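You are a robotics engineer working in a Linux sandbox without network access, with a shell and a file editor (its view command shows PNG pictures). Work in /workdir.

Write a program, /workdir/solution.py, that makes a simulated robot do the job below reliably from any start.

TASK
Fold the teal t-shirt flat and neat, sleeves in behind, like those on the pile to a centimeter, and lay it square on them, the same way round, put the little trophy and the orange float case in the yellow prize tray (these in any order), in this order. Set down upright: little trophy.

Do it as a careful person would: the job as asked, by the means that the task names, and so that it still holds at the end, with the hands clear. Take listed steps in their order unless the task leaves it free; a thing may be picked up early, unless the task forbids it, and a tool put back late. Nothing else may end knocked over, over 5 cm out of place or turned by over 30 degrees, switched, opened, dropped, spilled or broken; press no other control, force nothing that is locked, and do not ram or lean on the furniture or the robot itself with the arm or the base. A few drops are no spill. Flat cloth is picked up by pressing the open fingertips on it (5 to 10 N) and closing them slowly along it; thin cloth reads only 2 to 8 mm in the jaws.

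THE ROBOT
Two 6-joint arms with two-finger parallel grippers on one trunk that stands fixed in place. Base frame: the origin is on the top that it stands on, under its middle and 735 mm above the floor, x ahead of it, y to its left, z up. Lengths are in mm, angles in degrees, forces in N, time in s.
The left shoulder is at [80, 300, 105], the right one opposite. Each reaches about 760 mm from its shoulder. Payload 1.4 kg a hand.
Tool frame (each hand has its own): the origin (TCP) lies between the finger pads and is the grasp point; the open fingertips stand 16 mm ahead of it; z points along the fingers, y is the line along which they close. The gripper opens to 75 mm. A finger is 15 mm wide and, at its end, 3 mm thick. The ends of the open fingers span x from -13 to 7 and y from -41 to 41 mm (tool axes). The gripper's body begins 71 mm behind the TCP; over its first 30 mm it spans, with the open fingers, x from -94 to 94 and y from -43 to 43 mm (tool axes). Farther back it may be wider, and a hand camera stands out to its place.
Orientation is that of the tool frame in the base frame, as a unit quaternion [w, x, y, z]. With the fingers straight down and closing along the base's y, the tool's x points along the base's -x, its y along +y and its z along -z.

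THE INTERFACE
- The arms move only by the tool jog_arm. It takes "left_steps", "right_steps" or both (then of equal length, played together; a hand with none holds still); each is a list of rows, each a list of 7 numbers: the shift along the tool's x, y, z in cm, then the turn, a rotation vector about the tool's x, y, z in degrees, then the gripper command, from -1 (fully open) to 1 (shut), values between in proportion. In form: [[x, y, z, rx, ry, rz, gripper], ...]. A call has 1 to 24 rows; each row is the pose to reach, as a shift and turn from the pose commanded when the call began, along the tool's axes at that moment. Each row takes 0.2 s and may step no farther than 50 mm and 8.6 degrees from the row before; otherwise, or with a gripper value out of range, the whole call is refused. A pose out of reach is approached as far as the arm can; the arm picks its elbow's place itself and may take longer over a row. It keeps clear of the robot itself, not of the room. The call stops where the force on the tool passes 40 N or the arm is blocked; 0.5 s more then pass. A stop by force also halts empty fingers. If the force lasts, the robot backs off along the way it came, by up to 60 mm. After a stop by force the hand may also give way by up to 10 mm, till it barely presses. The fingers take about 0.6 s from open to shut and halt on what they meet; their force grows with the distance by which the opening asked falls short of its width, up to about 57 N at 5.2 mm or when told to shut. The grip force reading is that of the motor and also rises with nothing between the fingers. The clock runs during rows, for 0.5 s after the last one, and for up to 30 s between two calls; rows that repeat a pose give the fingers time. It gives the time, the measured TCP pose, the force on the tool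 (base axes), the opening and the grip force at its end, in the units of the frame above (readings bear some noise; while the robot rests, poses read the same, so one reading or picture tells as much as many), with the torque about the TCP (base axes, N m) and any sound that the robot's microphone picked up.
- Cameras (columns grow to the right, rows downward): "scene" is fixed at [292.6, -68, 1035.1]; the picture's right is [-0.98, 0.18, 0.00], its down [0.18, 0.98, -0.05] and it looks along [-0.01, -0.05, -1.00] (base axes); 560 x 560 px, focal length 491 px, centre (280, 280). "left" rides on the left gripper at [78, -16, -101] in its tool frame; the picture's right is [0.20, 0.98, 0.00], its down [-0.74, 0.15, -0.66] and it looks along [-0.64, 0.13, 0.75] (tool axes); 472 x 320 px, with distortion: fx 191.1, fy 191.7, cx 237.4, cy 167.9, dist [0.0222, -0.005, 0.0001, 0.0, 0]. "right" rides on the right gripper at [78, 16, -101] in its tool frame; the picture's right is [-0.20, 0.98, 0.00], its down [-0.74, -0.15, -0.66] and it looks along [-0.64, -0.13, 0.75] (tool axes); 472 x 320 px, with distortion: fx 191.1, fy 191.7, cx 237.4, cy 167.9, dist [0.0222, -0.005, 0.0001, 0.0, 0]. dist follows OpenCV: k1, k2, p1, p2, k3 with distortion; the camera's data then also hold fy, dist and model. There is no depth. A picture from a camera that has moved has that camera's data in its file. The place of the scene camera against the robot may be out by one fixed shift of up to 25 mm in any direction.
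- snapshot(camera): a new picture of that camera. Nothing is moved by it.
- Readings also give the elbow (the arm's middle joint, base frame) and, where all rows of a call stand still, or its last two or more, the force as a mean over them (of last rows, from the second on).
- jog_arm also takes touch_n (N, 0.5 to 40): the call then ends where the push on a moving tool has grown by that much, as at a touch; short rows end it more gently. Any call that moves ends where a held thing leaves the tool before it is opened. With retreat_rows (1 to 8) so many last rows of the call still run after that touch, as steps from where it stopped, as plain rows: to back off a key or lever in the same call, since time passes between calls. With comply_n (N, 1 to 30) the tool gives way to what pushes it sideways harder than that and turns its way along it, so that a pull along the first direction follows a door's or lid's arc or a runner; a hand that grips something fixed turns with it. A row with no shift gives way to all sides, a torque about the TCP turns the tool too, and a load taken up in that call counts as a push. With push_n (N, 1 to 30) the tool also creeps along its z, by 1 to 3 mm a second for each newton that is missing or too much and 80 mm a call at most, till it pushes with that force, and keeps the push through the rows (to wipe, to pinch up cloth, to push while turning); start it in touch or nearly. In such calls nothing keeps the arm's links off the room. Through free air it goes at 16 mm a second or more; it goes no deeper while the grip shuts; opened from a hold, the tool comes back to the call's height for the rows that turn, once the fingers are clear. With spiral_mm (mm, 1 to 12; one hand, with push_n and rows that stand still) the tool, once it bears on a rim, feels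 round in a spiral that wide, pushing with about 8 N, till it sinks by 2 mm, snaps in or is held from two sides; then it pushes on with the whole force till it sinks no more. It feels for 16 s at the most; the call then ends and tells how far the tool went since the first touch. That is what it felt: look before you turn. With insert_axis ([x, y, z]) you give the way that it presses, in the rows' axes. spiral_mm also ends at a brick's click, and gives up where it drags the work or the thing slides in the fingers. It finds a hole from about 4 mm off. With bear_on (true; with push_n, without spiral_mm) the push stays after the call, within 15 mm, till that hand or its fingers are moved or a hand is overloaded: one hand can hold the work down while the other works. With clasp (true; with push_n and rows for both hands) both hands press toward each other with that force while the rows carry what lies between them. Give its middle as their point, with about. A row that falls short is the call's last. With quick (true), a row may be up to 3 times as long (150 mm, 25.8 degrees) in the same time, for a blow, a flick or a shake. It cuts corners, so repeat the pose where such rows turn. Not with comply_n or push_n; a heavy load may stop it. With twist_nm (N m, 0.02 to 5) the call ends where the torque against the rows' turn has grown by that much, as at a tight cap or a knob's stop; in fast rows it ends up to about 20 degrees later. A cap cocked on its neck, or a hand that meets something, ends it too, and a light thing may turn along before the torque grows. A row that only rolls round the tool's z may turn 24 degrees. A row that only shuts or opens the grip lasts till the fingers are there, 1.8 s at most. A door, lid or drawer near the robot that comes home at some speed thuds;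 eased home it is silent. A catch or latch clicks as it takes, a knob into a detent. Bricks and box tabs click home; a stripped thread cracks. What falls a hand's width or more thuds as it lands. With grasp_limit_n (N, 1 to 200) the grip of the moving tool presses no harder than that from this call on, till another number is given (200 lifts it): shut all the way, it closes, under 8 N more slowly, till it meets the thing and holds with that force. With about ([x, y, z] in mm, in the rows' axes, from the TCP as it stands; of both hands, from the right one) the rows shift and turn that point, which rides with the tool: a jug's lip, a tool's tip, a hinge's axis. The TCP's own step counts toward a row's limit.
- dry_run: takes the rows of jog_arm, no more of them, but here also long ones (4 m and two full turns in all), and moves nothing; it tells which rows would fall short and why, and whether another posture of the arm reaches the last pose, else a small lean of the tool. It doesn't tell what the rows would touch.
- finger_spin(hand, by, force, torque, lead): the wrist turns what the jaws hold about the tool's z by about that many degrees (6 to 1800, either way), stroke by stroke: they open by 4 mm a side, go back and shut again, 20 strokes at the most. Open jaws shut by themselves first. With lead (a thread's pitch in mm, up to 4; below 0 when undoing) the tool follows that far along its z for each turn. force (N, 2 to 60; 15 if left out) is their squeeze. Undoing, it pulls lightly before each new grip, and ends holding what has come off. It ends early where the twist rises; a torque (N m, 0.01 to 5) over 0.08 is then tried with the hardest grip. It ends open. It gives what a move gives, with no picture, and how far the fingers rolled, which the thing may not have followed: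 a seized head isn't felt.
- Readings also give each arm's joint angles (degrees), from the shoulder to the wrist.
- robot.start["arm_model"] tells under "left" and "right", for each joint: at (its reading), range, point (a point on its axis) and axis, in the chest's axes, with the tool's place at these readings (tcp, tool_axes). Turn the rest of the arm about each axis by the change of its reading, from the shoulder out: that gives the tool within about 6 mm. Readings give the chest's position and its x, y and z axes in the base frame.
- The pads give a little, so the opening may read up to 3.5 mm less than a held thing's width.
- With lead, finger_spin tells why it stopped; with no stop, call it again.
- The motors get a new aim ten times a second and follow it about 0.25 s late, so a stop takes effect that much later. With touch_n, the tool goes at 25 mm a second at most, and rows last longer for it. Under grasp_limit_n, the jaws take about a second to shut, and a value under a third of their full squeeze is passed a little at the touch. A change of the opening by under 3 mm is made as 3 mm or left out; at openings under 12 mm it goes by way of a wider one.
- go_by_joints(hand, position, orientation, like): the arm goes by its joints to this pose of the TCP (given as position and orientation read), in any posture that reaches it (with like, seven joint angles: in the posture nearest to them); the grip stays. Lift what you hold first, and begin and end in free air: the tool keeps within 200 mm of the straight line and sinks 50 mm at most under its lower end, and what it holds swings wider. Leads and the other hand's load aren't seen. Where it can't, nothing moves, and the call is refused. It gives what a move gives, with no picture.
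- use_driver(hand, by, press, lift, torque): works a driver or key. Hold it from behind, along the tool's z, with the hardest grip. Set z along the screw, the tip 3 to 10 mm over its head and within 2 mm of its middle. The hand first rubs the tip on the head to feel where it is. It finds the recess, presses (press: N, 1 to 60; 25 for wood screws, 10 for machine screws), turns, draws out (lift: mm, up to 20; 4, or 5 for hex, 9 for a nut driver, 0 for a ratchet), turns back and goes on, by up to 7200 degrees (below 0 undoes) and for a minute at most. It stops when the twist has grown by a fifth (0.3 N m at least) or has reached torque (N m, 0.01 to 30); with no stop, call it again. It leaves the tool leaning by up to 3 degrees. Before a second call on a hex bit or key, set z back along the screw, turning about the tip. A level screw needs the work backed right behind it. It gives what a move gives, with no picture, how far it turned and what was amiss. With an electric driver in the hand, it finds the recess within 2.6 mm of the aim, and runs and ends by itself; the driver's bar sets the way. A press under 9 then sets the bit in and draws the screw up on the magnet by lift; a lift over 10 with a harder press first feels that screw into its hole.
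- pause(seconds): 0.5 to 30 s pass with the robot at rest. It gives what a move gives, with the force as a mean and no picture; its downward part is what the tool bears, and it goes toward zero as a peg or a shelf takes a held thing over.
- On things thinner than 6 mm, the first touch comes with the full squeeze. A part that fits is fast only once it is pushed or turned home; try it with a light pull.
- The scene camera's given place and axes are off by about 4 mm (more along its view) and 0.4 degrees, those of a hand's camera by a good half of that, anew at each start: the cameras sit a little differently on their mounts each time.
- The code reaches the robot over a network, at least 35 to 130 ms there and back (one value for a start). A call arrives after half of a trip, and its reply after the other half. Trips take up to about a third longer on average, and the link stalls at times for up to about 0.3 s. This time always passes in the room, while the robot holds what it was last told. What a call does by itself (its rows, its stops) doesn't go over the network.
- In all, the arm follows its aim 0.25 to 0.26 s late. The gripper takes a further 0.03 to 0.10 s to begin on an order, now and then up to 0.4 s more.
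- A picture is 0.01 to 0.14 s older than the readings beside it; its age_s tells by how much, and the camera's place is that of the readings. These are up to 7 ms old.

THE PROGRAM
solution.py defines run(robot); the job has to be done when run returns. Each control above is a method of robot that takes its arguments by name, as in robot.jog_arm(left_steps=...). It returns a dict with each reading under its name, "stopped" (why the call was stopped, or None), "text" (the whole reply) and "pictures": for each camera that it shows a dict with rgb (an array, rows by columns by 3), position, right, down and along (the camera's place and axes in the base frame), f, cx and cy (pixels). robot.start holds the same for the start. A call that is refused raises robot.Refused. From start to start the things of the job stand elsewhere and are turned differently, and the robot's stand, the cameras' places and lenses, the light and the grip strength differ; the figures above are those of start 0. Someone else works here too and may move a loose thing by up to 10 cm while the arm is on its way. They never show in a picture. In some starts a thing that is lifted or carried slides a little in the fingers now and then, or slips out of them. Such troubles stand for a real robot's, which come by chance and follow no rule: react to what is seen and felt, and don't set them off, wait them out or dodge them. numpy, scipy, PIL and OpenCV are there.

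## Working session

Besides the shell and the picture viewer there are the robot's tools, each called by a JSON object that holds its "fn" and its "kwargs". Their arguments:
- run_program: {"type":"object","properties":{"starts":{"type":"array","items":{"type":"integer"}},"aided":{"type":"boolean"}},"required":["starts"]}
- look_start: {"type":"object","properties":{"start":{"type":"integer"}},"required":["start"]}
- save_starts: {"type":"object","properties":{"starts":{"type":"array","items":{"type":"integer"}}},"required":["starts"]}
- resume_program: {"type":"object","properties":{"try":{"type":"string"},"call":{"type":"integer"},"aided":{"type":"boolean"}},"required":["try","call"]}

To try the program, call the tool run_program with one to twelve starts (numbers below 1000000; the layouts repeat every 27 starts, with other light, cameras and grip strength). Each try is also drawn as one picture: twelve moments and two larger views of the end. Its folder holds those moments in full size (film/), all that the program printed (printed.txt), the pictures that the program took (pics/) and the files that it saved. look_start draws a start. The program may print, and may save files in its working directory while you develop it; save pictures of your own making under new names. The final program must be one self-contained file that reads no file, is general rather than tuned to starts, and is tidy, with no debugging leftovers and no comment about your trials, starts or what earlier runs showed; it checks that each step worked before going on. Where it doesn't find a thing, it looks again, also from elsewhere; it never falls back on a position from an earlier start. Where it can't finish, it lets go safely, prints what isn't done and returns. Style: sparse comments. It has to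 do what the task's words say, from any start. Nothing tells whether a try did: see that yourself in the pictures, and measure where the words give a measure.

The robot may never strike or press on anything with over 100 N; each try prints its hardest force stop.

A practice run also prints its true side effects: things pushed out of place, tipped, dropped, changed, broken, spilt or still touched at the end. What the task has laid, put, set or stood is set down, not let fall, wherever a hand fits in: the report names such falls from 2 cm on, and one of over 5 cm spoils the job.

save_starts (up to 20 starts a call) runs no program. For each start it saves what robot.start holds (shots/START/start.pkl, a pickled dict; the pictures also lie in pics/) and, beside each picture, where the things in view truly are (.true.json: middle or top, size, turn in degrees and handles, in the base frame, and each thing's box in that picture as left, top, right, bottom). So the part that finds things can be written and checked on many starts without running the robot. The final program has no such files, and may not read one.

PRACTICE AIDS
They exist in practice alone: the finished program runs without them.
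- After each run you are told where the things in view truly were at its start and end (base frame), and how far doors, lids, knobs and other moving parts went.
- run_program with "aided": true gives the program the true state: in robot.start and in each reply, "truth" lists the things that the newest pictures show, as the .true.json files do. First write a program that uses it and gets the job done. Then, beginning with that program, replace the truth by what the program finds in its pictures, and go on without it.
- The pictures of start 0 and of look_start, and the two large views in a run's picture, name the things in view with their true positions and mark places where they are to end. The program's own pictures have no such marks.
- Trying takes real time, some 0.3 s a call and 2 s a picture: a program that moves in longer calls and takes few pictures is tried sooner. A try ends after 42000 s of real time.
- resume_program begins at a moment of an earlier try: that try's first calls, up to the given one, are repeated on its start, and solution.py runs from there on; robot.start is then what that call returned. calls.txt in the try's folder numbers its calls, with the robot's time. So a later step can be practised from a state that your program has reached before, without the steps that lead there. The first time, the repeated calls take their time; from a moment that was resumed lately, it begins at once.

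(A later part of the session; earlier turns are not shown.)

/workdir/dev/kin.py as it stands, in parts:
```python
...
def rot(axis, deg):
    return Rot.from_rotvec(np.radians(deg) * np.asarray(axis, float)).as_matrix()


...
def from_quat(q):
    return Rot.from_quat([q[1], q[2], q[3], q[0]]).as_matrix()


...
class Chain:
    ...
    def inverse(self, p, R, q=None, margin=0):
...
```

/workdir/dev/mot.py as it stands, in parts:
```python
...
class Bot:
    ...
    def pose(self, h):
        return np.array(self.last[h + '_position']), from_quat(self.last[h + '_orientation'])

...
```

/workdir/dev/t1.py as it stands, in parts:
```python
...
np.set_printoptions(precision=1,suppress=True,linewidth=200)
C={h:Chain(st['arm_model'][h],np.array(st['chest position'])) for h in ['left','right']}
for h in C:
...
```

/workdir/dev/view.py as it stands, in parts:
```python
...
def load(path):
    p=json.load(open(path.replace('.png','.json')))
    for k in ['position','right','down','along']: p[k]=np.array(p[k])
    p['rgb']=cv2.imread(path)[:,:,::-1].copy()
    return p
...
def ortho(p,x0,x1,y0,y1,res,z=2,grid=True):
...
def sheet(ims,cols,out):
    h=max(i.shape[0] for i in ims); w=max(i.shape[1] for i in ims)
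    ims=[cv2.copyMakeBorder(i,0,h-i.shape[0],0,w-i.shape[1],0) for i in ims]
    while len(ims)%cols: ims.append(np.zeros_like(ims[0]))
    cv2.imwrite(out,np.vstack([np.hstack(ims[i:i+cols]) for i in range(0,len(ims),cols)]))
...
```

```bash
cd /workdir; ls -l --time-style=full-iso runs/005_start*/printed.txt; ls runs/005_start3/pics/*.png runs/005_start9/pics/*.png | xargs -n1 basename | tr '\n' ' '; f=""; for s in 9 21 3 22; do f="$f $(ls runs/005_start$s/pics/*_right.png | tail -3) $(ls runs/005_start$s/pics/*_scene.png | tail -1)"; done; python3 dev/view.py o:100,670,-400,330,1.5,2 4 $f
```

```text
-rw-r--r-- 1 agent agent 3154 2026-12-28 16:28:17.099066814 +0000 runs/005_start21/printed.txt
-rw-r--r-- 1 agent agent 4383 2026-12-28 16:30:09.187070910 +0000 runs/005_start22/printed.txt
-rw-r--r-- 1 agent agent 4390 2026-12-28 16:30:01.731070638 +0000 runs/005_start3/printed.txt
-rw-r--r-- 1 agent agent 3165 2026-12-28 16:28:01.279066235 +0000 runs/005_start9/printed.txt
000_left.png 000_right.png 000_scene.png 003_scene.png 005_left.png 007_left.png 009_left.png 012_left.png 015_right.png 017_right.png 020_right.png 022_right.png 027_right.png 029_right.png 032_right.png 033_scene.png 035_right.png 037_scene.png 040_right.png 043_right.png 045_right.png 046_scene.png 048_right.png 050_scene.png 000_left.png 000_right.png 000_scene.png 003_scene.png 005_left.png 007_left.png 009_left.png 011_left.png 015_right.png 017_right.png 019_right.png 021_right.png 026_right.png 029_right.png 031_right.png 032_scene.png 034_right.png 036_scene.png 
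```

View /workdir/dev/o.png

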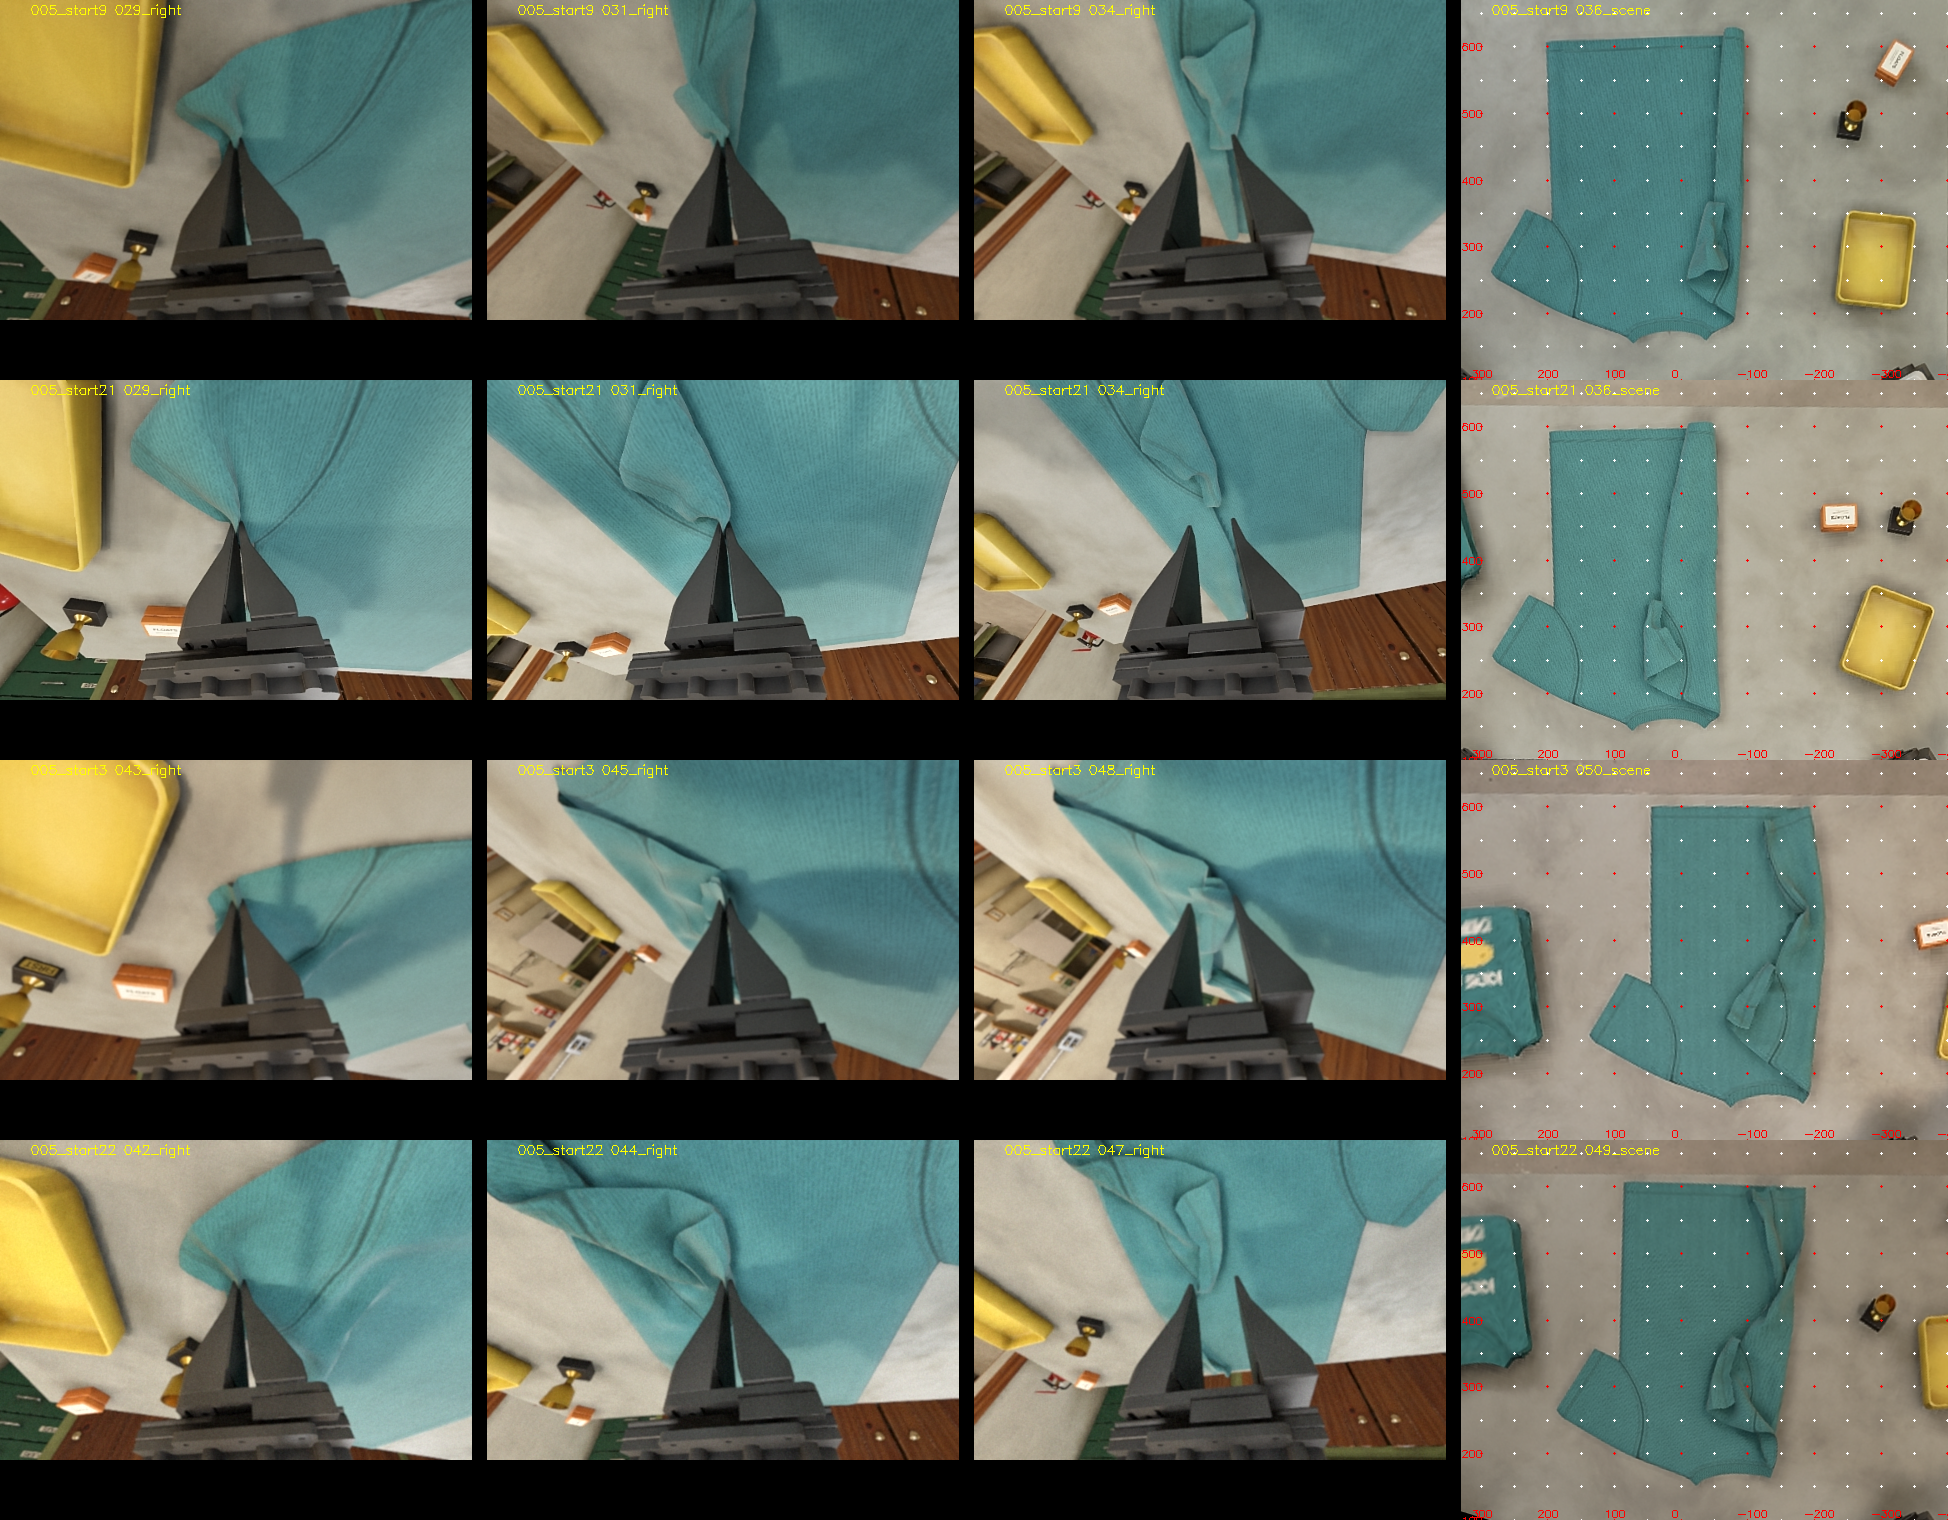

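```bash
cd /workdir; sed -n '26,40p' runs/005_start9/calls.txt; cat > dev/tmpl.py <<'E'
import sys; sys.path.insert(0,'dev')
from view import *
from kin import *
from scipy.ndimage import map_coordinates
from scipy.optimize import least_squares
np.set_printoptions(precision=1,suppress=True,linewidth=200)
def tealness(rgb):
    f=rgb.astype(np.float32)
    return (np.minimum(f[...,1],f[...,2]*1.1)-f[...,0])/(f.max(-1)+12)
ims=[]
for s in [3,9,21,14,7,8]:
    st=pickle.load(open(f'shots/{s}/start.pkl','rb'))
    p=st['pictures']['scene']
    t=[t for t in json.load(open(f'shots/{s}/pics/000_scene.true.json'))['things'] if 'neck' in t][0]
    n=t['neck']
    ims.append(ortho(p,0,130,-420,-170,0.4,0,grid=False))
sheet(ims,3,'dev/o.png')
st=pickle.load(open(f'shots/9/start.pkl','rb'))
im=ortho(st['pictures']['scene'],130,640,-260,320,0.5,2,grid=False)
cv2.imwrite('dev/o2.png',np.hstack([im,cv2.cvtColor(np.clip(tealness(im[:,:,::-1])*300+60,0,255).astype(np.uint8),cv2.COLOR_GRAY2BGR)[:,:600]]))
E
python3 dev/tmpl.py
```

```text
26 22.8 s snapshot
27 25.4 s jog_arm
28 25.4 s snapshot
29 25.4 s snapshot
30 26.6 s jog_arm
31 26.7 s snapshot
32 28.6 s go_by_joints
33 28.7 s snapshot
```

View /workdir/dev/o.png

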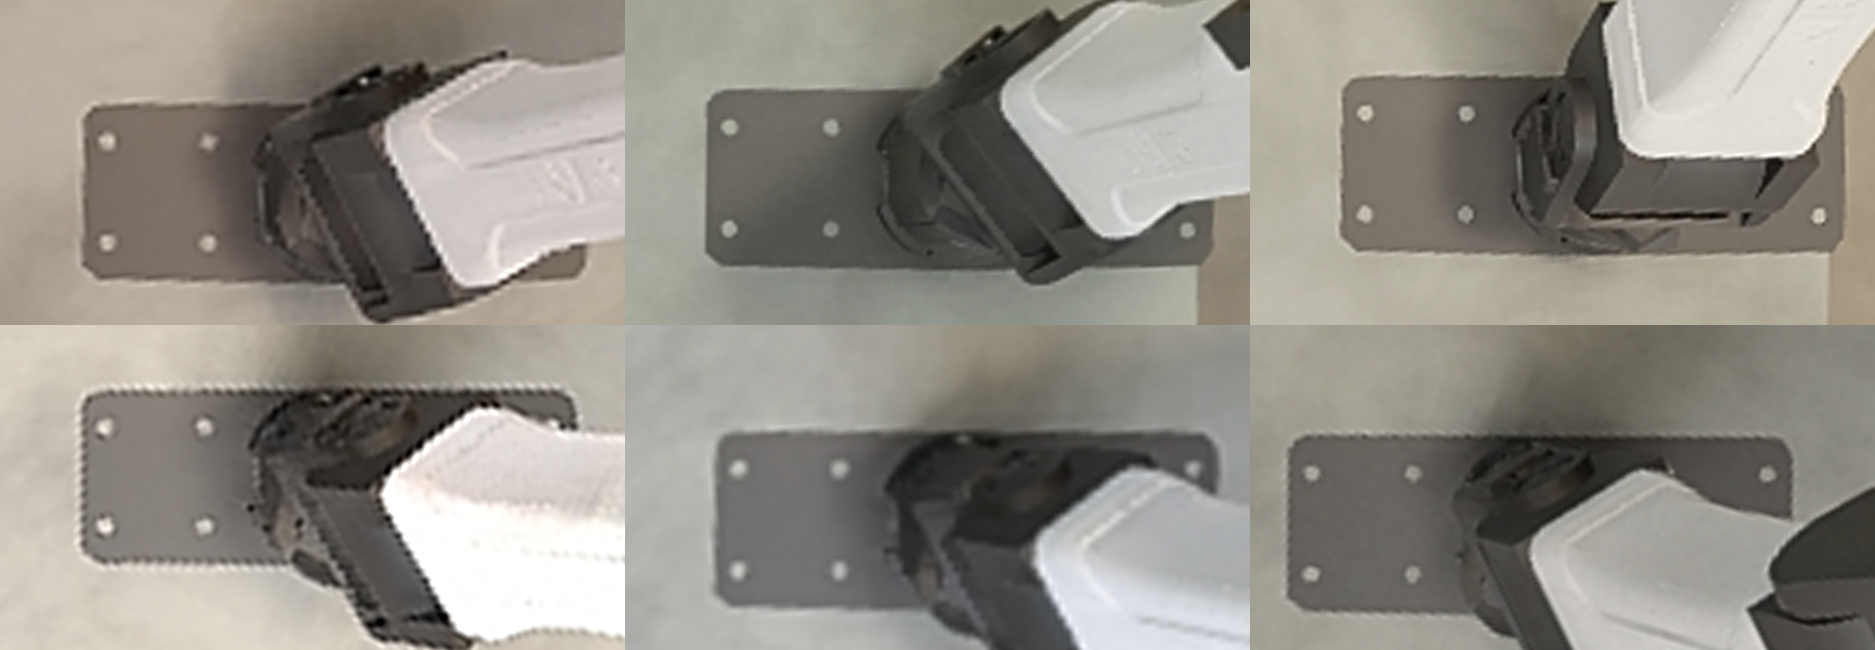

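View /workdir/dev/o2.png

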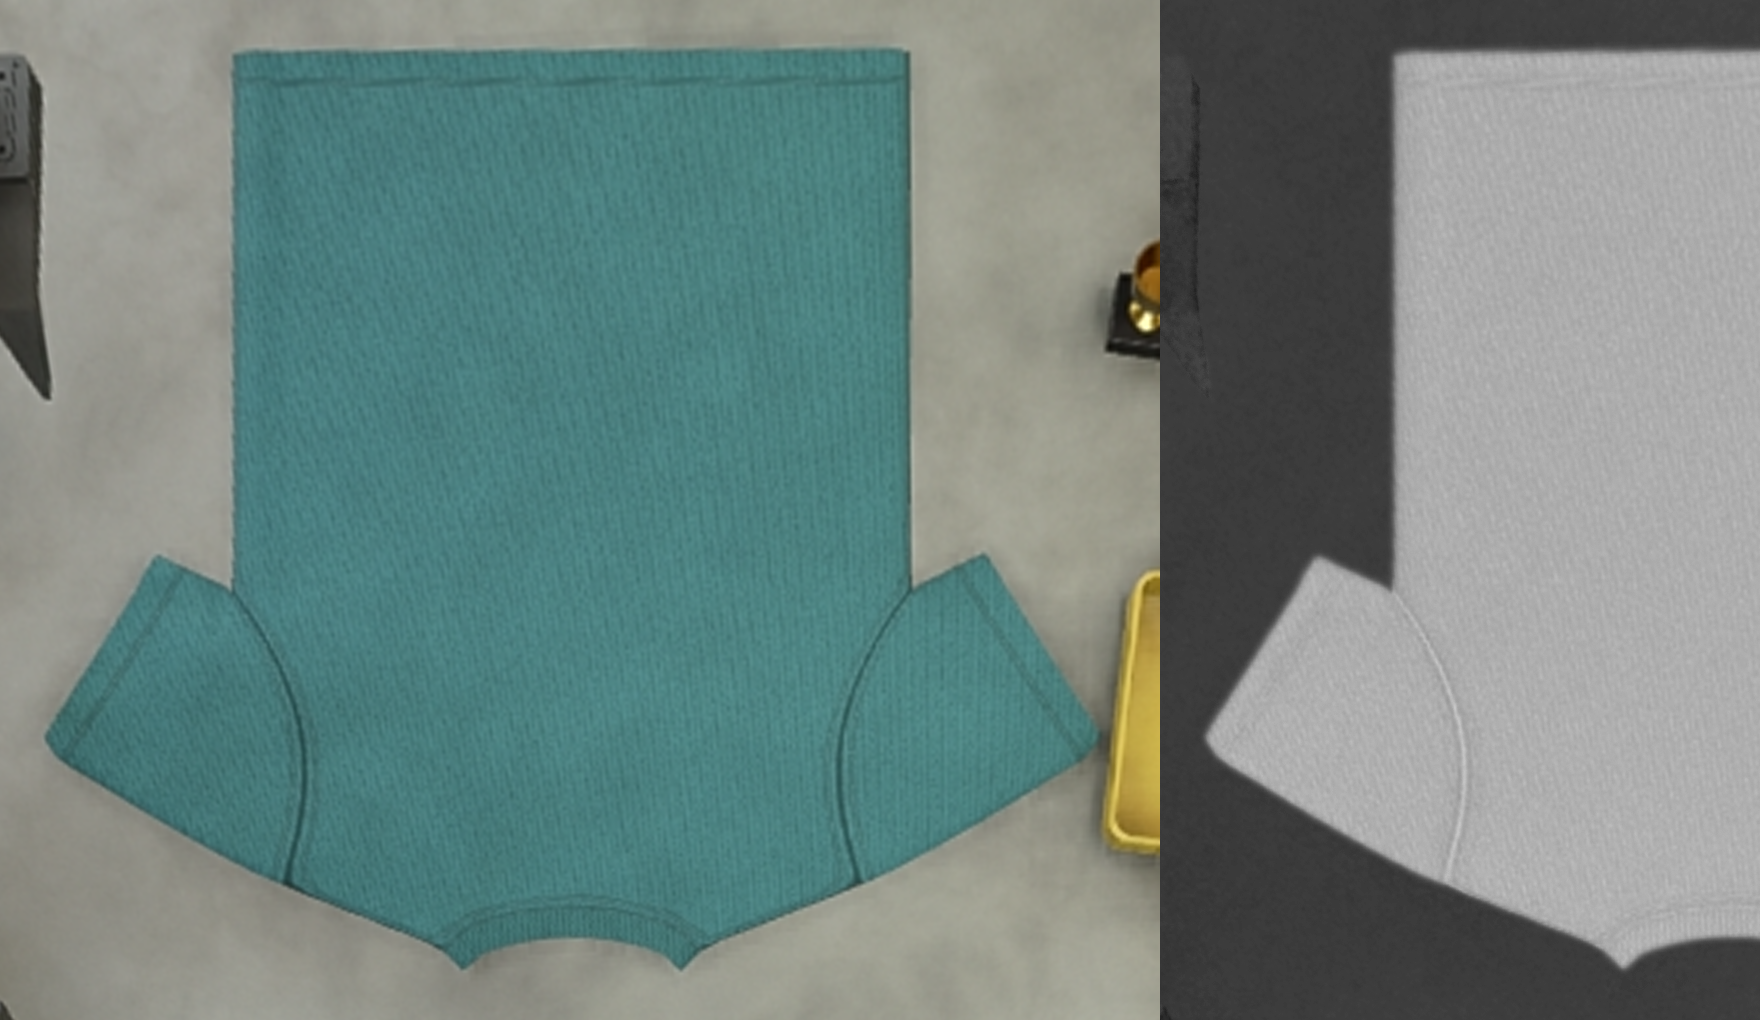

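```bash
cd /workdir; cat > dev/vis.py <<'E'
from scipy.ndimage import map_coordinates
from scipy.optimize import least_squares

# Half of the open shirt's outline: (along from the neck, across from the middle).
HALF = np.array([(-3, 0), (-4.4, 20.7), (-9.3, 40), (-18.7, 53.7), (-7.4, 65), (23.7, 140.4), (53.2, 198),
                 (85.7, 252), (95.6, 259.6), (185.2, 204), (167.5, 167), (434, 166.5)])
OUTLINE = np.vstack([HALF, HALF[:0:-1] * [1, -1]])
PLATE_HOLES = np.array([(40, 210), (80, 210), (40, 250), (80, 250)], float)


class View:
    def __init__(self, pic):
        self.rgb = pic['rgb']
        self.pos = np.array(pic['position'], float)
        self.R = Rot.from_matrix(np.array([pic['right'], pic['down'], pic['along']]).T).as_matrix()
        self.f = np.array([pic['f'], pic.get('fy', pic['f'])])
        self.c = np.array([pic['cx'], pic['cy']]) - 0.5
        self.k = pic['dist'][:2] if 'dist' in pic else (0.0, 0.0)
        f = self.rgb.astype(np.float32)
        self.teal = (np.minimum(f[..., 1], 1.1 * f[..., 2]) - f[..., 0]) / (f.max(-1) + 12)

    def moved(self, d):
        v = copy.copy(self)
        v.pos = self.pos + d[:3]
        v.R = Rot.from_rotvec(np.radians(d[3:])).as_matrix() @ self.R
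        return v

    def project(self, P):
        Q = (np.asarray(P, float) - self.pos) @ self.R
        xy = Q[..., :2] / np.maximum(Q[..., 2:], 1e-3)
        r2 = np.minimum((xy ** 2).sum(-1, keepdims=True), 4)
        return self.c + self.f * xy * (1 + self.k[0] * r2 + self.k[1] * r2 ** 2)

    def rays(self, uv):
        xd = (np.asarray(uv, float) - self.c) / self.f
        xy = xd
        for _ in range(4):
            r2 = (xy ** 2).sum(-1, keepdims=True)
            xy = xd / (1 + self.k[0] * r2 + self.k[1] * r2 ** 2)
        return np.concatenate([xy, np.ones_like(xy[..., :1])], -1) @ self.R.T

    def ground(self, uv, z):
        d = self.rays(uv)
        return self.pos + d * ((z - self.pos[2]) / np.minimum(d[..., 2], -1e-3))[..., None]

    def inside(self, uv, margin=2):
        h, w = self.rgb.shape[:2]
        return (uv[..., 0] > margin) & (uv[..., 0] < w - 1 - margin) & (uv[..., 1] > margin) & (uv[..., 1] < h - 1 - margin)

    def sample(self, img, uv):
        return map_coordinates(img, [uv[..., 1], uv[..., 0]], order=1, mode='nearest')

    def top_view(self, img, xs, ys, z):
        X, Y = np.meshgrid(xs, ys, indexing='ij')
        uv = self.project(np.stack([X, Y, np.full(X.shape, z)], -1)).astype(np.float32)
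        return cv2.remap(img, uv[..., 0], uv[..., 1], cv2.INTER_LINEAR), self.inside(uv)


def with_z(xy, z):
    xy = np.asarray(xy, float)
    return np.concatenate([xy, np.full(xy.shape[:-1] + (1,), z)], -1)


def placed(pose, uv):
    return np.asarray(uv, float) @ rot([0, 0, 1], pose[2])[:2, :2].T + pose[:2]


def edge_points(poly, step, skip=3.0):
    """Points along a polygon with their outward normals."""
    area = np.sum(poly[:, 0] * np.roll(poly[:, 1], -1) - poly[:, 1] * np.roll(poly[:, 0], -1))
    pts, normals = [], []
    for a, b in zip(poly, np.roll(poly, -1, 0)):
        length = np.linalg.norm(b - a)
        if length < 2 * skip + 1:
            continue
        d = (b - a) / length
        for s in np.linspace(skip, length - skip, max(2, int(length / step))):
            pts.append(a + s * d)
            normals.append(np.sign(area) * np.array([d[1], -d[0]]))
    return np.array(pts), np.array(normals)


def find_edges(view, pts, normals, z, reach):
    """Pixels where cloth gives way to bare table, searched along the normals."""
    s = np.linspace(-reach, reach, int(4 * reach) + 1)
    uv = view.project(with_z(pts[:, None] + s[:, None] * normals[:, None], z))
    teal = view.sample(view.teal, uv)
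    light = view.sample(view.rgb.max(-1).astype(np.float32), uv)
    ok = view.inside(uv).all(1)
    found = np.zeros((len(pts), 2))
    for i in np.flatnonzero(ok):
        t = teal[i]
        hi, lo = np.percentile(t, 90), np.percentile(t, 10)
        level = (hi + lo) / 2
        ks = np.flatnonzero((t[:-1] >= level) & (t[1:] < level))
        if hi < 0.22 or hi - lo < 0.2 or not len(ks):
            ok[i] = False
            continue
        k = ks[np.argmin(np.abs(s[ks]))]
        if np.median(light[i, k + 1:]) < 0.62 * np.median(light[i, :k + 1]):
            ok[i] = False
            continue
        found[i] = uv[i, k] + (uv[i, k + 1] - uv[i, k]) * (t[k] - level) / (t[k] - t[k + 1])
    return found, ok


def find_holes(view):
    """The bolt holes of the arms' base plates: their true places and their pixels."""
    grey = view.rgb.mean(-1).astype(np.float32)
    true, seen = [], []
    for side in (1, -1):
        holes = PLATE_HOLES * [1, side]
        xs, ys = np.arange(-10, 131.0), side * 230 + np.arange(-70, 71.0)
        top, valid = view.top_view(grey, xs, ys, 0)
        top = np.log(top + 10)
        spot = cv2.GaussianBlur(top, (0, 0), 1.5) - cv2.dilate(cv2.GaussianBlur(top, (0, 0), 1.0), RING)
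        spot[cv2.erode(valid.astype(np.uint8), np.ones((15, 15))) == 0] = 0
        near = np.clip(cv2.dilate(spot, np.ones((3, 3))), 0, 0.2)
        score = near[:-40, :-40] + near[40:, :-40] + near[:-40, 40:] + near[40:, 40:]
        i, j = np.unravel_index(np.argmax(score), score.shape)
        if score[i, j] < 0.4:
            continue
        for h in holes:
            a, b = i + int(h[0] - 40), j + int(h[1] - holes[:, 1].min())
            if min(a, b) < 5 or max(a, b) > 135 or near[a, b] < 0.08:
                continue
            patch = top[a - 5:a + 6, b - 5:b + 6]
            w = np.maximum(patch - (np.median(patch) + patch.max()) / 2, 0)
            xy = [(w.sum(1) * xs[a - 5:a + 6]).sum() / w.sum(), (w.sum(0) * ys[b - 5:b + 6]).sum() / w.sum()]
            true.append(h)
            seen.append(view.project(with_z(xy, 0)))
    return np.array(true).reshape(-1, 2), np.array(seen).reshape(-1, 2)


RING = cv2.circle(np.zeros((15, 15), np.uint8), (7, 7), 7, 1, 1)


def rough_shirt(view):
    res = 4.0
    xs, ys = np.arange(0, 800, res), np.arange(-520, 480, res)
    top, valid = view.top_view(view.teal, xs, ys, 2)
    light, _ = view.top_view(view.rgb.max(-1), xs, ys, 2)
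    vote = np.where(top > 0.25, 1.0, np.where(light > 70, -1.0, 0.0)).astype(np.float32) * valid
    best = None
    for yaw in range(-30, 31, 2):
        poly = placed(np.array([100.0, 320.0, yaw]), OUTLINE) / res
        mask = cv2.fillPoly(np.zeros((155, 160), np.uint8), [np.round(poly[:, ::-1]).astype(np.int32)], 1)
        rim = cv2.dilate(mask, np.ones((7, 7))) - mask
        score = cv2.matchTemplate(np.pad(vote, 30).astype(np.float32), (mask - 1.0 * rim).astype(np.float32), cv2.TM_CCORR)
        i, j = np.unravel_index(np.argmax(score), score.shape)
        if best is None or score[i, j] > best[0]:
            best = score[i, j] / 1.0, np.array([xs[0] + (i - 30) * res + 100, ys[0] + (j - 30) * res + 320, yaw])
    return best[1]


def calibrate_scene(view):
    """The scene camera's error and the open shirt's pose, from the plates' holes and the shirt's outline."""
    holes, hole_px = find_holes(view)
    pts, normals = edge_points(OUTLINE, 8)
    x = np.r_[np.zeros(6), rough_shirt(view)]
    for reach in (14, 7, 6):
        found, ok = find_edges(view.moved(x[:6]), placed(x[6:], pts), placed(np.r_[0, 0, x[8]], normals), 2, reach)

        def misfit(x):
            v = view.moved(x[:6])
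            off = v.ground(found[ok], 2)[:, :2] - placed(x[6:], pts[ok])
            edge = (off * placed(np.r_[0, 0, x[8]], normals[ok])).sum(1)
            return np.r_[edge / 1.5, (v.ground(hole_px, 0)[:, :2] - holes).ravel() / 0.5, x[:3] / 14, x[3:6] / 0.35]
        x = least_squares(misfit, x, loss='soft_l1').x
    return x[:6], x[6:], len(holes), ok.mean(), np.std(misfit(x)[:ok.sum()]) * 1.5
E
cat > dev/lib.py <<'E'
import copy, cv2, pickle, json, glob, os, sys, time
exec(open('/workdir/dev/kin.py').read())
exec(open('/workdir/dev/vis.py').read())
np.set_printoptions(precision=1,suppress=True,linewidth=200)
def start(s): return pickle.load(open(f'/workdir/shots/{s}/start.pkl','rb'))
def things(s):
    th={}
    for c in ['scene','left','right']:
        for t in json.load(open(f'/workdir/shots/{s}/pics/000_{c}.true.json'))['things']:
            n=t['name']
            if n.startswith('folded'): n='pile_top' if t['centre'][2]>20 else 'pile_low'
            th[n]=t
    return th
def true_pose(t):
    c=np.array(t['own_corners'])[:,:2]; n=np.array(t['neck'])[:2]
    u=(c[0]+c[1])/2-n; v=(c[3]-c[2])+(c[0]-c[1]); 
    d=u/np.linalg.norm(u)+2*np.array([v[1],-v[0]])/np.linalg.norm(v)
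    yaw=np.degrees(np.arctan2(d[1],d[0]))
    m=(c.sum(0)+n)/5-rot([0,0,1],yaw)[:2,:2]@[(434*2+88*2)/5,0]
    return np.r_[m,yaw]
E
cat > dev/t2.py <<'E'
exec(open('dev/lib.py').read())
E=[]
for s in range(40):
    t0=time.time()
    v=View(start(s)['pictures']['scene'])
    d,pose,nh,fr,sd=calibrate_scene(v)
    tp=true_pose(things(s)['teal t-shirt'])
    E.append(pose-tp)
    print(s,d,pose-tp,nh,round(fr,2),round(sd,2),round(time.time()-t0,2))
print(np.median(E,0),np.std(E,0))
E
python3 dev/t2.py
```

```text
0 [-0.1  3.4 -5.7 -0.1 -0.9  0.2] [2.4 0.5 0. ] 8 0.99 0.48 0.27
1 [ -7.8   2.9 -10.5   0.1  -0.4  -0.5] [ 2.4  0.1 -0.1] 8 0.99 0.46 0.26
2 [-0.7  1.1 -7.3  0.8 -0.5 -0.2] [ 2.  -0.8 -0.1] 7 0.91 0.66 0.27
3 [ -4.6   0.2 -11.6   0.1  -0.5   0.2] [ 2.4 -0.  -0.1] 8 1.0 0.58 0.25
4 [-13.8   3.1 -10.4   0.2  -0.3   0.1] [ 0.6  0.8 -0.4] 2 0.99 0.66 0.27
5 [-5.9 13.  -9.5  0.3 -0.1 -0.1] [1.7 0.1 0. ] 8 0.98 0.66 0.26
6 [-8.8  8.4 -4.6  0.1 -0.5  0. ] [ 2.2  0.3 -0. ] 8 0.99 0.59 0.26
7 [-7.9  5.  -8.3 -0.  -0.6  0.1] [ 2.2 -0.1 -0.1] 8 0.99 0.5 0.25
8 [-1.  -1.9 -8.1 -0.6 -0.4  0.3] [ 2.   0.8 -0. ] 8 1.0 0.52 0.28
9 [  2.3  -4.  -15.    0.2   0.1   0.2] [ 2.4  0.2 -0. ] 8 1.0 0.61 0.28
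10 [  0.1 -10.7 -11.1  -0.1   0.1  -0. ] [ 2.2 -0.4 -0.2] 8 0.9 0.62 0.3
11 [-6.5 -2.5  1.4  0.   0.2 -0. ] [ 2.1  0.5 -0. ] 4 0.71 0.57 0.25
12 [ 5.8  7.2 -4.7  0.3 -0.1  0.1] [ 1.9  0.4 -0.1] 4 0.98 0.61 0.27
13 [-15.6  -4.4 -10.9  -0.2  -0.5   0.1] [ 2.6 -0.  -0. ] 4 0.99 0.6 0.27
14 [-13.5   1.    8.9   0.   -0.3  -0.2] [ 1.8  0.1 -0.1] 8 0.99 0.56 0.27
15 [-12.6  -5.7  -6.1   0.5  -0.4  -0.4] [ 1.4 -0.3 -0.1] 8 0.99 0.6 0.27
16 [-7.9 -6.2 -8.4 -0.4 -0.  -0. ] [ 1.4 -0.2 -0. ] 4 0.77 0.74 0.24
17 [-0.6  6.6 -5.4 -0.  -0.5  0. ] [ 2.  -0.8  0.1] 4 1.0 0.55 0.24
18 [15.4  2.3 -2.5 -0.4  0.   0.2] [2.1 0.  0. ] 8 0.98 0.62 0.27
19 [-15.3 -16.2 -14.8   0.3  -0.3   0.1] [ 1.9 -1.9 -0.1] 4 0.67 0.52 0.25
20 [ -9.5  -2.8 -10.1  -0.2  -0.4  -0. ] [ 2.  -0.4 -0. ] 8 0.99 0.58 0.26
21 [-6.3  6.1 -9.2 -0.1 -0.   0.3] [ 2.2 -0.2 -0. ] 8 1.0 0.62 0.28
22 [  1.3  -2.8 -14.2   0.1  -0.4   0. ] [ 3.3 -1.4 -0.3] 4 1.0 0.64 0.25
23 [-9.1 -4.6 -5.1  0.3 -0.2 -0. ] [ 2.  -1.   0.1] 4 0.69 0.6 0.24
24 [-4.5 -1.2 -6.2 -0.2 -0.3 -0.3] [ 2.  -0.  -0.1] 8 0.85 0.7 0.25
25 [ -2.6 -13.9  -9.4   0.4  -0.6   0.2] [ 1.8 -0.1 -0.1] 7 0.87 0.75 0.26
26 [-3.2 -2.  -5.   0.1 -0.1  0.1] [ 2.1 -0.6  0.1] 6 1.0 0.6 0.25
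27 [ -5.4   3.5 -11.7  -0.1  -0.4   0. ] [ 1.9 -0.1 -0. ] 8 0.99 0.56 0.27
28 [-16.   -3.6  -7.6   0.   -0.5  -0. ] [ 2.6  0.1 -0.2] 4 1.0 0.59 0.26
29 [-11.2   6.1  -6.6   0.3  -0.5  -0.3] [ 1.8 -0.5 -0. ] 8 0.92 0.63 0.26
30 [-10.7   2.2  -4.9  -0.1  -0.9  -0. ] [ 1.4 -0.3 -0.1] 4 0.84 0.68 0.24
31 [-16.    2.4  -9.2  -0.2  -0.3  -0.1] [ 1.5  0.3 -0. ] 8 0.99 0.52 0.25
32 [-5.5 -4.5 -9.2 -0.  -0.4 -0.1] [ 2.4 -0.8  0.1] 4 1.0 0.64 0.24
33 [ -4.1   4.5 -18.8  -0.1  -0.7  -0.1] [2.  0.1 0. ] 4 0.99 0.57 0.25
34 [-17.9  -1.7 -11.9   0.1  -0.7   0. ] [ 2.2 -0.5 -0.2] 4 0.99 0.64 0.24
35 [-15.3  -7.2  -8.1  -0.1  -0.4  -0.3] [ 2.4  0.4 -0.1] 8 1.0 0.56 0.24
36 [-2.9 -0.7 -6.5  0.  -0.7  0.1] [ 1.2 -0.5  0.1] 4 1.0 0.55 0.23
37 [-19.9  -4.2 -18.7  -0.2  -0.7  -0.1] [ 1.  -0.3  0.2] 4 1.0 0.54 0.26
38 [-2.2 -0.2 -5.1 -0.1  0.1 -0.1] [1.4 0.7 0.1] 4 0.69 0.58 0.23
39 [ 8.7  7.5 -4.6 -0.8  0.   0.5] [2.  0.5 0. ] 8 0.98 0.63 0.28
[ 2.  -0.1 -0. ] [0.5 0.6 0.1]
```

```bash
cd /workdir; cat > dev/t3.py <<'E'
exec(open('dev/lib.py').read())
from scipy.sparse import lil_matrix
D=[]
pts,normals=edge_points(OUTLINE,8)
for s in range(40):
    v=View(start(s)['pictures']['scene'])
    d,pose,nh,fr,sd=calibrate_scene(v)
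    found,ok=find_edges(v.moved(d),placed(pose,pts),placed(np.r_[0,0,pose[2]],normals),2,6)
    D.append((v,d,true_pose(things(s)['teal t-shirt']),found,ok,*find_holes(v)))
def res(g,x,i):
    v,d,tp,found,ok,holes,hpx=D[i]
    v=v.moved(x[:6]); pose=tp+x[6:]
    P=pts+g[0]*normals; P=P*[1+g[1]/400,1+g[2]/200]+[g[3],0]
    off=v.ground(found[ok],2)[:,:2]-placed(pose,P[ok])
    e=(off*placed(np.r_[0,0,pose[2]],normals[ok])).sum(1)
    return np.r_[e/2,(v.ground(hpx,0)[:,:2]-holes-[g[4],0]).ravel()/.5,x[:3]/10,x[3:6]/.3,x[6:]/[.5,.5,.1]],e
def f(z): return np.concatenate([res(z[:5],z[5+9*i:14+9*i],i)[0] for i in range(40)])
z=np.r_[np.zeros(5),np.concatenate([np.r_[d[1],0,0,0] for d in D])]
n=[len(res(z[:5],z[5+9*i:14+9*i],i)[0]) for i in range(40)]
S=lil_matrix((sum(n),len(z))); S[:,:5]=1
for i in range(40): S[sum(n[:i]):sum(n[:i+1]),5+9*i:14+9*i]=1
r=least_squares(f,z,jac_sparsity=S,loss='soft_l1',x_scale='jac',max_nfev=60)
z=r.x; np.set_printoptions(precision=2); print(z[:5]); X=z[5:].reshape(40,9); print(X.mean(0),X.std(0))
M=np.full((40,len(pts)),np.nan)
for i in range(40): M[i,D[i][4]]=res(z[:5],X[i],i)[1]
print(np.c_[pts,np.nanmedian(M,0)][:100:2].T)
E
python3 dev/t3.py
```

```text
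[ 0.37 -1.52 -0.36  5.74  3.22]
[ 0.35  0.07 -8.71 -0.02 -0.17  0.02  0.   -0.04 -0.01] [5.75 4.93 4.56 0.22 0.2  0.21 0.19 0.16 0.02]
[[ -3.2   -5.14 -11.   -16.58  -6.26   0.15   6.55  12.95  19.35  25.07  32.71  40.36  48.01  54.75  64.55  74.35  84.15  93.22 105.19 119.27 133.36 147.44 161.53 175.61 183.91 176.35 168.79 178.64
  194.92 211.2  227.48 243.77 260.05 276.33 292.61 308.89 325.17 341.45 357.73 374.02 390.3  406.58 422.86 434.   434.   434.   434.   434.   434.   434.  ]
 [  2.99  23.61  42.47  55.82  67.77  83.3   98.82 114.34 129.87 143.07 158.   172.93 187.86 200.57 216.86 233.14 249.43 257.77 253.65 244.91 236.17 227.43 218.69 209.95 201.29 185.5  169.71 166.98
  166.95 166.92 166.89 166.86 166.83 166.8  166.77 166.73 166.7  166.67 166.64 166.61 166.58 166.55 166.52 163.5  147.15 130.8  114.45  98.1   81.75  65.4 ]
 [ -1.19  -0.97  -0.94  -0.32   0.14  -0.34  -0.09   0.12   0.39   0.44   1.49   1.44   0.92   0.45   0.65   0.39   0.36   0.48   0.78   0.55   0.5    0.35   0.27   0.42   0.25   0.7    0.13  -0.38
   -0.53  -0.64  -0.54  -0.6   -0.53  -0.57  -0.46  -0.47  -0.43  -0.48  -0.44  -0.49  -0.43  -0.31  -0.25  -0.36   0.2    0.17   0.07   0.02  -0.07   0.02]]
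```

```bash
cd /workdir; python3 - <<'E'
s=open('dev/vis.py').read()
a=s.index('HALF = '); b=s.index('OUTLINE =')
s=s[:a]+'''HALF = np.array([(0, 0), (-1.5, 21), (-6.5, 40), (-16.5, 53.7), (-5.3, 65), (25, 140.6), (54, 198.5),
                 (87.3, 252.3), (97.5, 260.2), (187.3, 204.3), (169.5, 166.8), (436, 166.5)])
'''+s[b:]
open('dev/vis.py','w').write(s)
E
cat >> dev/lib.py <<'E'
def loadpic(path):
    p=json.load(open(path.replace('.png','.json')))
    p['rgb']=cv2.imread(path)[:,:,::-1].copy()
    return p
CAM={'left':(np.array([78,-16,-101.]),np.array([[0.20,0.98,0],[-0.74,0.15,-0.66],[-0.64,0.13,0.75]]).T),
     'right':(np.array([78,16,-101.]),np.array([[-0.20,0.98,0],[-0.74,-0.15,-0.66],[-0.64,-0.13,0.75]]).T)}
E
cat > dev/t4.py <<'E'
exec(open('dev/lib.py').read())
sys.path.insert(0,'dev'); import view as V
pts,normals=edge_points(OUTLINE,6)
ims=[]
for s in [9,21,3,22]:
    st=start(s); pose=true_pose(things(s)['teal t-shirt'])
    P=placed(pose,pts); N=placed(np.r_[0,0,pose[2]],normals)
    for h in ['left','right']:
        ch=Chain(st['arm_model'][h],np.array(st['chest position']))
        fs=sorted(glob.glob(f'runs/005_start{s}/pics/*_{h}.png'))[1:5+(h=='right')]
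        v0=View(st['pictures'][h]); R0=from_quat(st[h+'_orientation']); p0=np.array(st[h+'_position'])
        cR=R0.T@v0.R; cp=R0.T@(v0.pos-p0)
        for f in fs:
            v=View(loadpic(f)); x=np.zeros(6)
            for reach in (30,30,20,12,8,5,5):
                vv=v.moved(x)
                found,ok=find_edges(vv,P,N,2,reach)
                ok&=vv.project(with_z(P,2))[:,1]<235
                def mis(x):
                    vv=v.moved(x)
                    a=vv.project(with_z(P[ok],2)); t=vv.project(with_z(P[ok]+N[ok][:,::-1]*[1,-1],2))-a
                    t/=np.linalg.norm(t,axis=1)[:,None]
                    d=found[ok]-a
                    return np.r_[d[:,0]*t[:,1]-d[:,1]*t[:,0],x[:3]/20,x[3:]/5]
                x=least_squares(mis,x,loss='cauchy',f_scale=reach/5).x
            vv=v.moved(x)
            Rt=v.R@cR.T; pt=v.pos-Rt@cp
            Rt2=vv.R@cR.T; pt2=vv.pos-Rt2@cp
            q,_=ch.inverse(pt,Rt); q2,_=ch.inverse(pt2,Rt2,q)
            print(s,h,f[-13:-4],ok.sum(),round(np.median(abs(mis(x))),2),'tcp',pt,'dtip',pt2+16*Rt2[:,2]-pt-16*Rt[:,2],'rot(tool)',Rt.T@x[3:],'dq',q2-q)
            im=v.rgb[:,:,::-1].copy()
            for a in v.project(with_z(P,2)): cv2.circle(im,tuple(np.clip(np.round(a),-999,999).astype(int).tolist()),1,(0,0,255),-1)
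            for a in vv.project(with_z(P,2)): cv2.circle(im,tuple(np.clip(np.round(a),-999,999).astype(int).tolist()),1,(0,255,0),-1)
            if s in (9,3): ims.append(im)
V.sheet(ims[:16],4,'dev/o.png')
E
python3 dev/t4.py
```

```text
9 left /005_left 75 0.1 tcp [301.3 199.  100.5] dtip [0.7 1.6 0.8] rot(tool) [ 1.2  1.1 -0.6] dq [-1.1  1.1 -1.2  1.3 -1.1 -0.5]
9 left /007_left 135 0.21 tcp [250.5 149.4 127.8] dtip [2.1 2.4 0.5] rot(tool) [ 1.1  1.5 -0.6] dq [-1.3  1.6 -1.5  1.5 -1.  -0.7]
9 left /009_left 119 0.25 tcp [199.9  99.9 109.2] dtip [2.9 3.9 1.1] rot(tool) [ 0.1  1.6 -0.5] dq [-1.4  1.2 -1.2  1.5 -0.6 -0.9]
9 left /011_left 40 0.13 tcp [349.2 100.6  59.3] dtip [ 2.6  6.3 -0.4] rot(tool) [ 1.   0.9 -0.6] dq [-1.6  0.3 -0.2  0.4 -1.3 -1. ]
9 right 015_right 74 0.14 tcp [ 301.  -200.1  101.1] dtip [-0.3  0.8 -2.1] rot(tool) [ 0.2 -2.2  3.1] dq [-0.2 -2.2  2.5 -2.6  0.2  2.9]
9 right 017_right 106 0.2 tcp [ 250.6 -149.6  128.2] dtip [ 0.6  3.3 -2.2] rot(tool) [ 0.3 -1.4  2.9] dq [ 0.1 -0.8  1.1 -1.7  0.2  3. ]
9 right 019_right 100 0.25 tcp [ 201.1 -101.1  109.7] dtip [-0.5  4.9 -2.2] rot(tool) [-0.2 -1.6  2.8] dq [ 0.6 -0.9  1.2 -1.9  0.4  3.4]
9 right 021_right 52 0.13 tcp [ 349.5 -102.1   60.8] dtip [ 0.3  2.1 -0.6] rot(tool) [-1.7 -0.7  3.4] dq [-0.7 -1.2  1.9 -2.  -1.3  2.7]
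9 right 026_right 68 0.19 tcp [ 300.8 -180.7   89.5] dtip [-0.8  1.9 -2.2] rot(tool) [ 0.5 -2.3  3.1] dq [ 0.2 -2.2  2.6 -2.8  0.4  3.3]
21 left /005_left 66 0.07 tcp [299.9 199.8 100.3] dtip [-0.2  3.1  1.2] rot(tool) [-1.7 -0.1  2.2] dq [ 0.8 -0.5  0.3  0.1  1.7 -1.3]
21 left /007_left 115 0.14 tcp [250.4 149.1 127.1] dtip [ 2.7  2.7 -1.4] rot(tool) [-1.8  0.2  2.3] dq [ 0.7  0.   0.4 -0.4  1.8 -1.6]
21 left /009_left 129 0.31 tcp [199.8 100.2 110.7] dtip [ 1.4  3.5 -2.2] rot(tool) [-2.2 -1.1  2.3] dq [ 1.2 -0.5  0.8 -0.6  2.4 -1. ]
21 left /011_left 31 0.18 tcp [349.4 101.3  59.9] dtip [  4.3  12.  -17.5] rot(tool) [-3.7 -0.7  2.4] dq [ 0.2  1.   2.6 -2.8  3.7 -2.2]
21 right 015_right 59 0.22 tcp [ 301.1 -198.1  101.9] dtip [-4.9 -7.3 -0.6] rot(tool) [-1.2 -0.7  2.6] dq [-2.1 -2.2  2.5 -0.9 -1.2  0.6]
21 right 017_right 113 0.2 tcp [ 250.4 -148.9  127.8] dtip [-3.1 -5.5  2.5] rot(tool) [1.2 0.7 2.9] dq [-0.1 -0.7  0.2  1.   1.2  2.7]
21 right 019_right 98 0.18 tcp [200.1 -99.9 109.6] dtip [-2.8 -5.6  1.8] rot(tool) [1.5 0.7 2.7] dq [ 0.  -0.3  0.1  1.5  1.1  2.7]
21 right 021_right 49 0.12 tcp [350.3 -99.8  61.1] dtip [-4.8 -3.7  1.6] rot(tool) [1.1 0.7 3.2] dq [-0.1 -0.6  0.6  1.   0.7  3.2]
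21 right 026_right 54 0.16 tcp [ 313.6 -154.3   89.8] dtip [-4.5 -5.4  2.3] rot(tool) [-0.2  0.2  2.8] dq [-0.9 -1.4  1.3  0.3 -0.2  1.8]
3 left /005_left 56 0.13 tcp [301.5 198.5 100. ] dtip [ 0.2  3.7 -1.7] rot(tool) [-0.2  0.6 -0.5] dq [-0.6  0.3  0.1  0.2  0.3 -0.1]
3 left /007_left 111 0.14 tcp [249.8 149.1 127.5] dtip [ 1.7  5.3 -1.5] rot(tool) [-0.7  0.7 -0.6] dq [-0.7  0.2  0.3  0.1  0.7 -0.1]
3 left /009_left 98 0.1 tcp [200.  100.  109.9] dtip [ 2.   5.9 -1.6] rot(tool) [-1.3  0.8 -0.5] dq [-0.5  0.5 -0.   0.7  0.9 -0.1]
3 left /012_left 56 0.09 tcp [350.1 101.3  60.3] dtip [-3.1  6.3  2.1] rot(tool) [ 0.4  0.3 -0.6] dq [-0.8 -1.3  1.5 -0.  -0.5 -0.3]
3 right 015_right 49 0.13 tcp [ 299.7 -199.7  100.5] dtip [-0.6 -3.1 -3. ] rot(tool) [ 1.1 -2.6 -4.8] dq [ 0.8 -3.   3.6 -3.2  0.9 -4. ]
3 right 017_right 85 0.22 tcp [ 250.3 -150.1  128.2] dtip [ 1.7  0.4 -1.4] rot(tool) [ 1.2 -1.7 -4.4] dq [ 1.1 -1.6  1.7 -2.   1.  -3.3]
3 right 020_right 63 0.16 tcp [ 201.2 -100.6  110.8] dtip [ 1.8  0.  -2.7] rot(tool) [ 0.6 -0.9 -4.8] dq [ 1.  -0.1  0.6 -1.1  0.9 -3.8]
3 right 022_right 23 0.2 tcp [ 349.4 -100.8   59.8] dtip [-2.1  2.  -0.6] rot(tool) [ 1.5 -2.1 -3.9] dq [ 1.8 -1.4  1.9 -1.9  2.2 -2.1]
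3 right 027_right 51 0.09 tcp [ 572.7 -254.1   86.6] dtip [ 0.6 -0.7  1.2] rot(tool) [ 0.7  0.3 -4.4] dq [ 0.6  0.4 -1.1  0.9  1.  -3.9]
22 left /005_left 59 0.1 tcp [300.  198.5 100.5] dtip [ 1.6  3.9 -4.7] rot(tool) [ 1.1 -0.1 -0.5] dq [-1.5  0.1  1.  -1.1 -1.1 -1. ]
22 left /007_left 113 0.15 tcp [250.4 148.7 128.1] dtip [ 3.1  3.1 -3.8] rot(tool) [ 0.3  0.8 -0.2] dq [-1.   0.9 -0.  -0.1 -0.2 -0.8]
22 left /009_left 99 0.19 tcp [199.9  99.5 110. ] dtip [ 3.9  4.8 -3.7] rot(tool) [ 0.2  1.6 -0.3] dq [-1.7  1.2 -0.2  0.4 -0.7 -1.5]
22 left /011_left 54 0.1 tcp [350.2  99.9  61.1] dtip [ 0.3  4.3 -3.8] rot(tool) [ 0.1  1.2 -0.3] dq [-0.8  0.8 -0.1  0.4 -0.5 -0.5]
22 right 015_right 46 0.13 tcp [ 301.4 -199.7  100.7] dtip [ 4.4 -6.8  1. ] rot(tool) [ 2.1  0.2 -5. ] dq [ 0.5  0.3 -0.5  0.2  2.1 -4.5]
22 right 017_right 112 0.17 tcp [ 249.9 -149.9  127.8] dtip [ 8.5 -3.8 -2.1] rot(tool) [ 3.4 -0.1 -5.2] dq [ 1.3  0.2  0.3 -1.1  3.4 -3.9]
22 right 019_right 130 0.38 tcp [ 199.9 -100.6  110.3] dtip [ 7.4 -4.6 -3.9] rot(tool) [ 3.7 -2.4 -5.8] dq [ 1.8 -0.4  1.  -1.6  4.3 -4. ]
22 right 021_right 49 0.14 tcp [ 351.4 -100.3   61.7] dtip [  3.2 -11.5  -4.4] rot(tool) [ 1.6 -2.1 -5.4] dq [-0.1 -1.8  3.4 -3.   2.1 -5.5]
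22 right 026_right 50 0.08 tcp [ 572.2 -203.9   86.2] dtip [0.6 0.1 0.7] rot(tool) [ 3.2  0.7 -5.3] dq [ 1.7  1.4 -2.6  1.9  3.9 -3.8]
```

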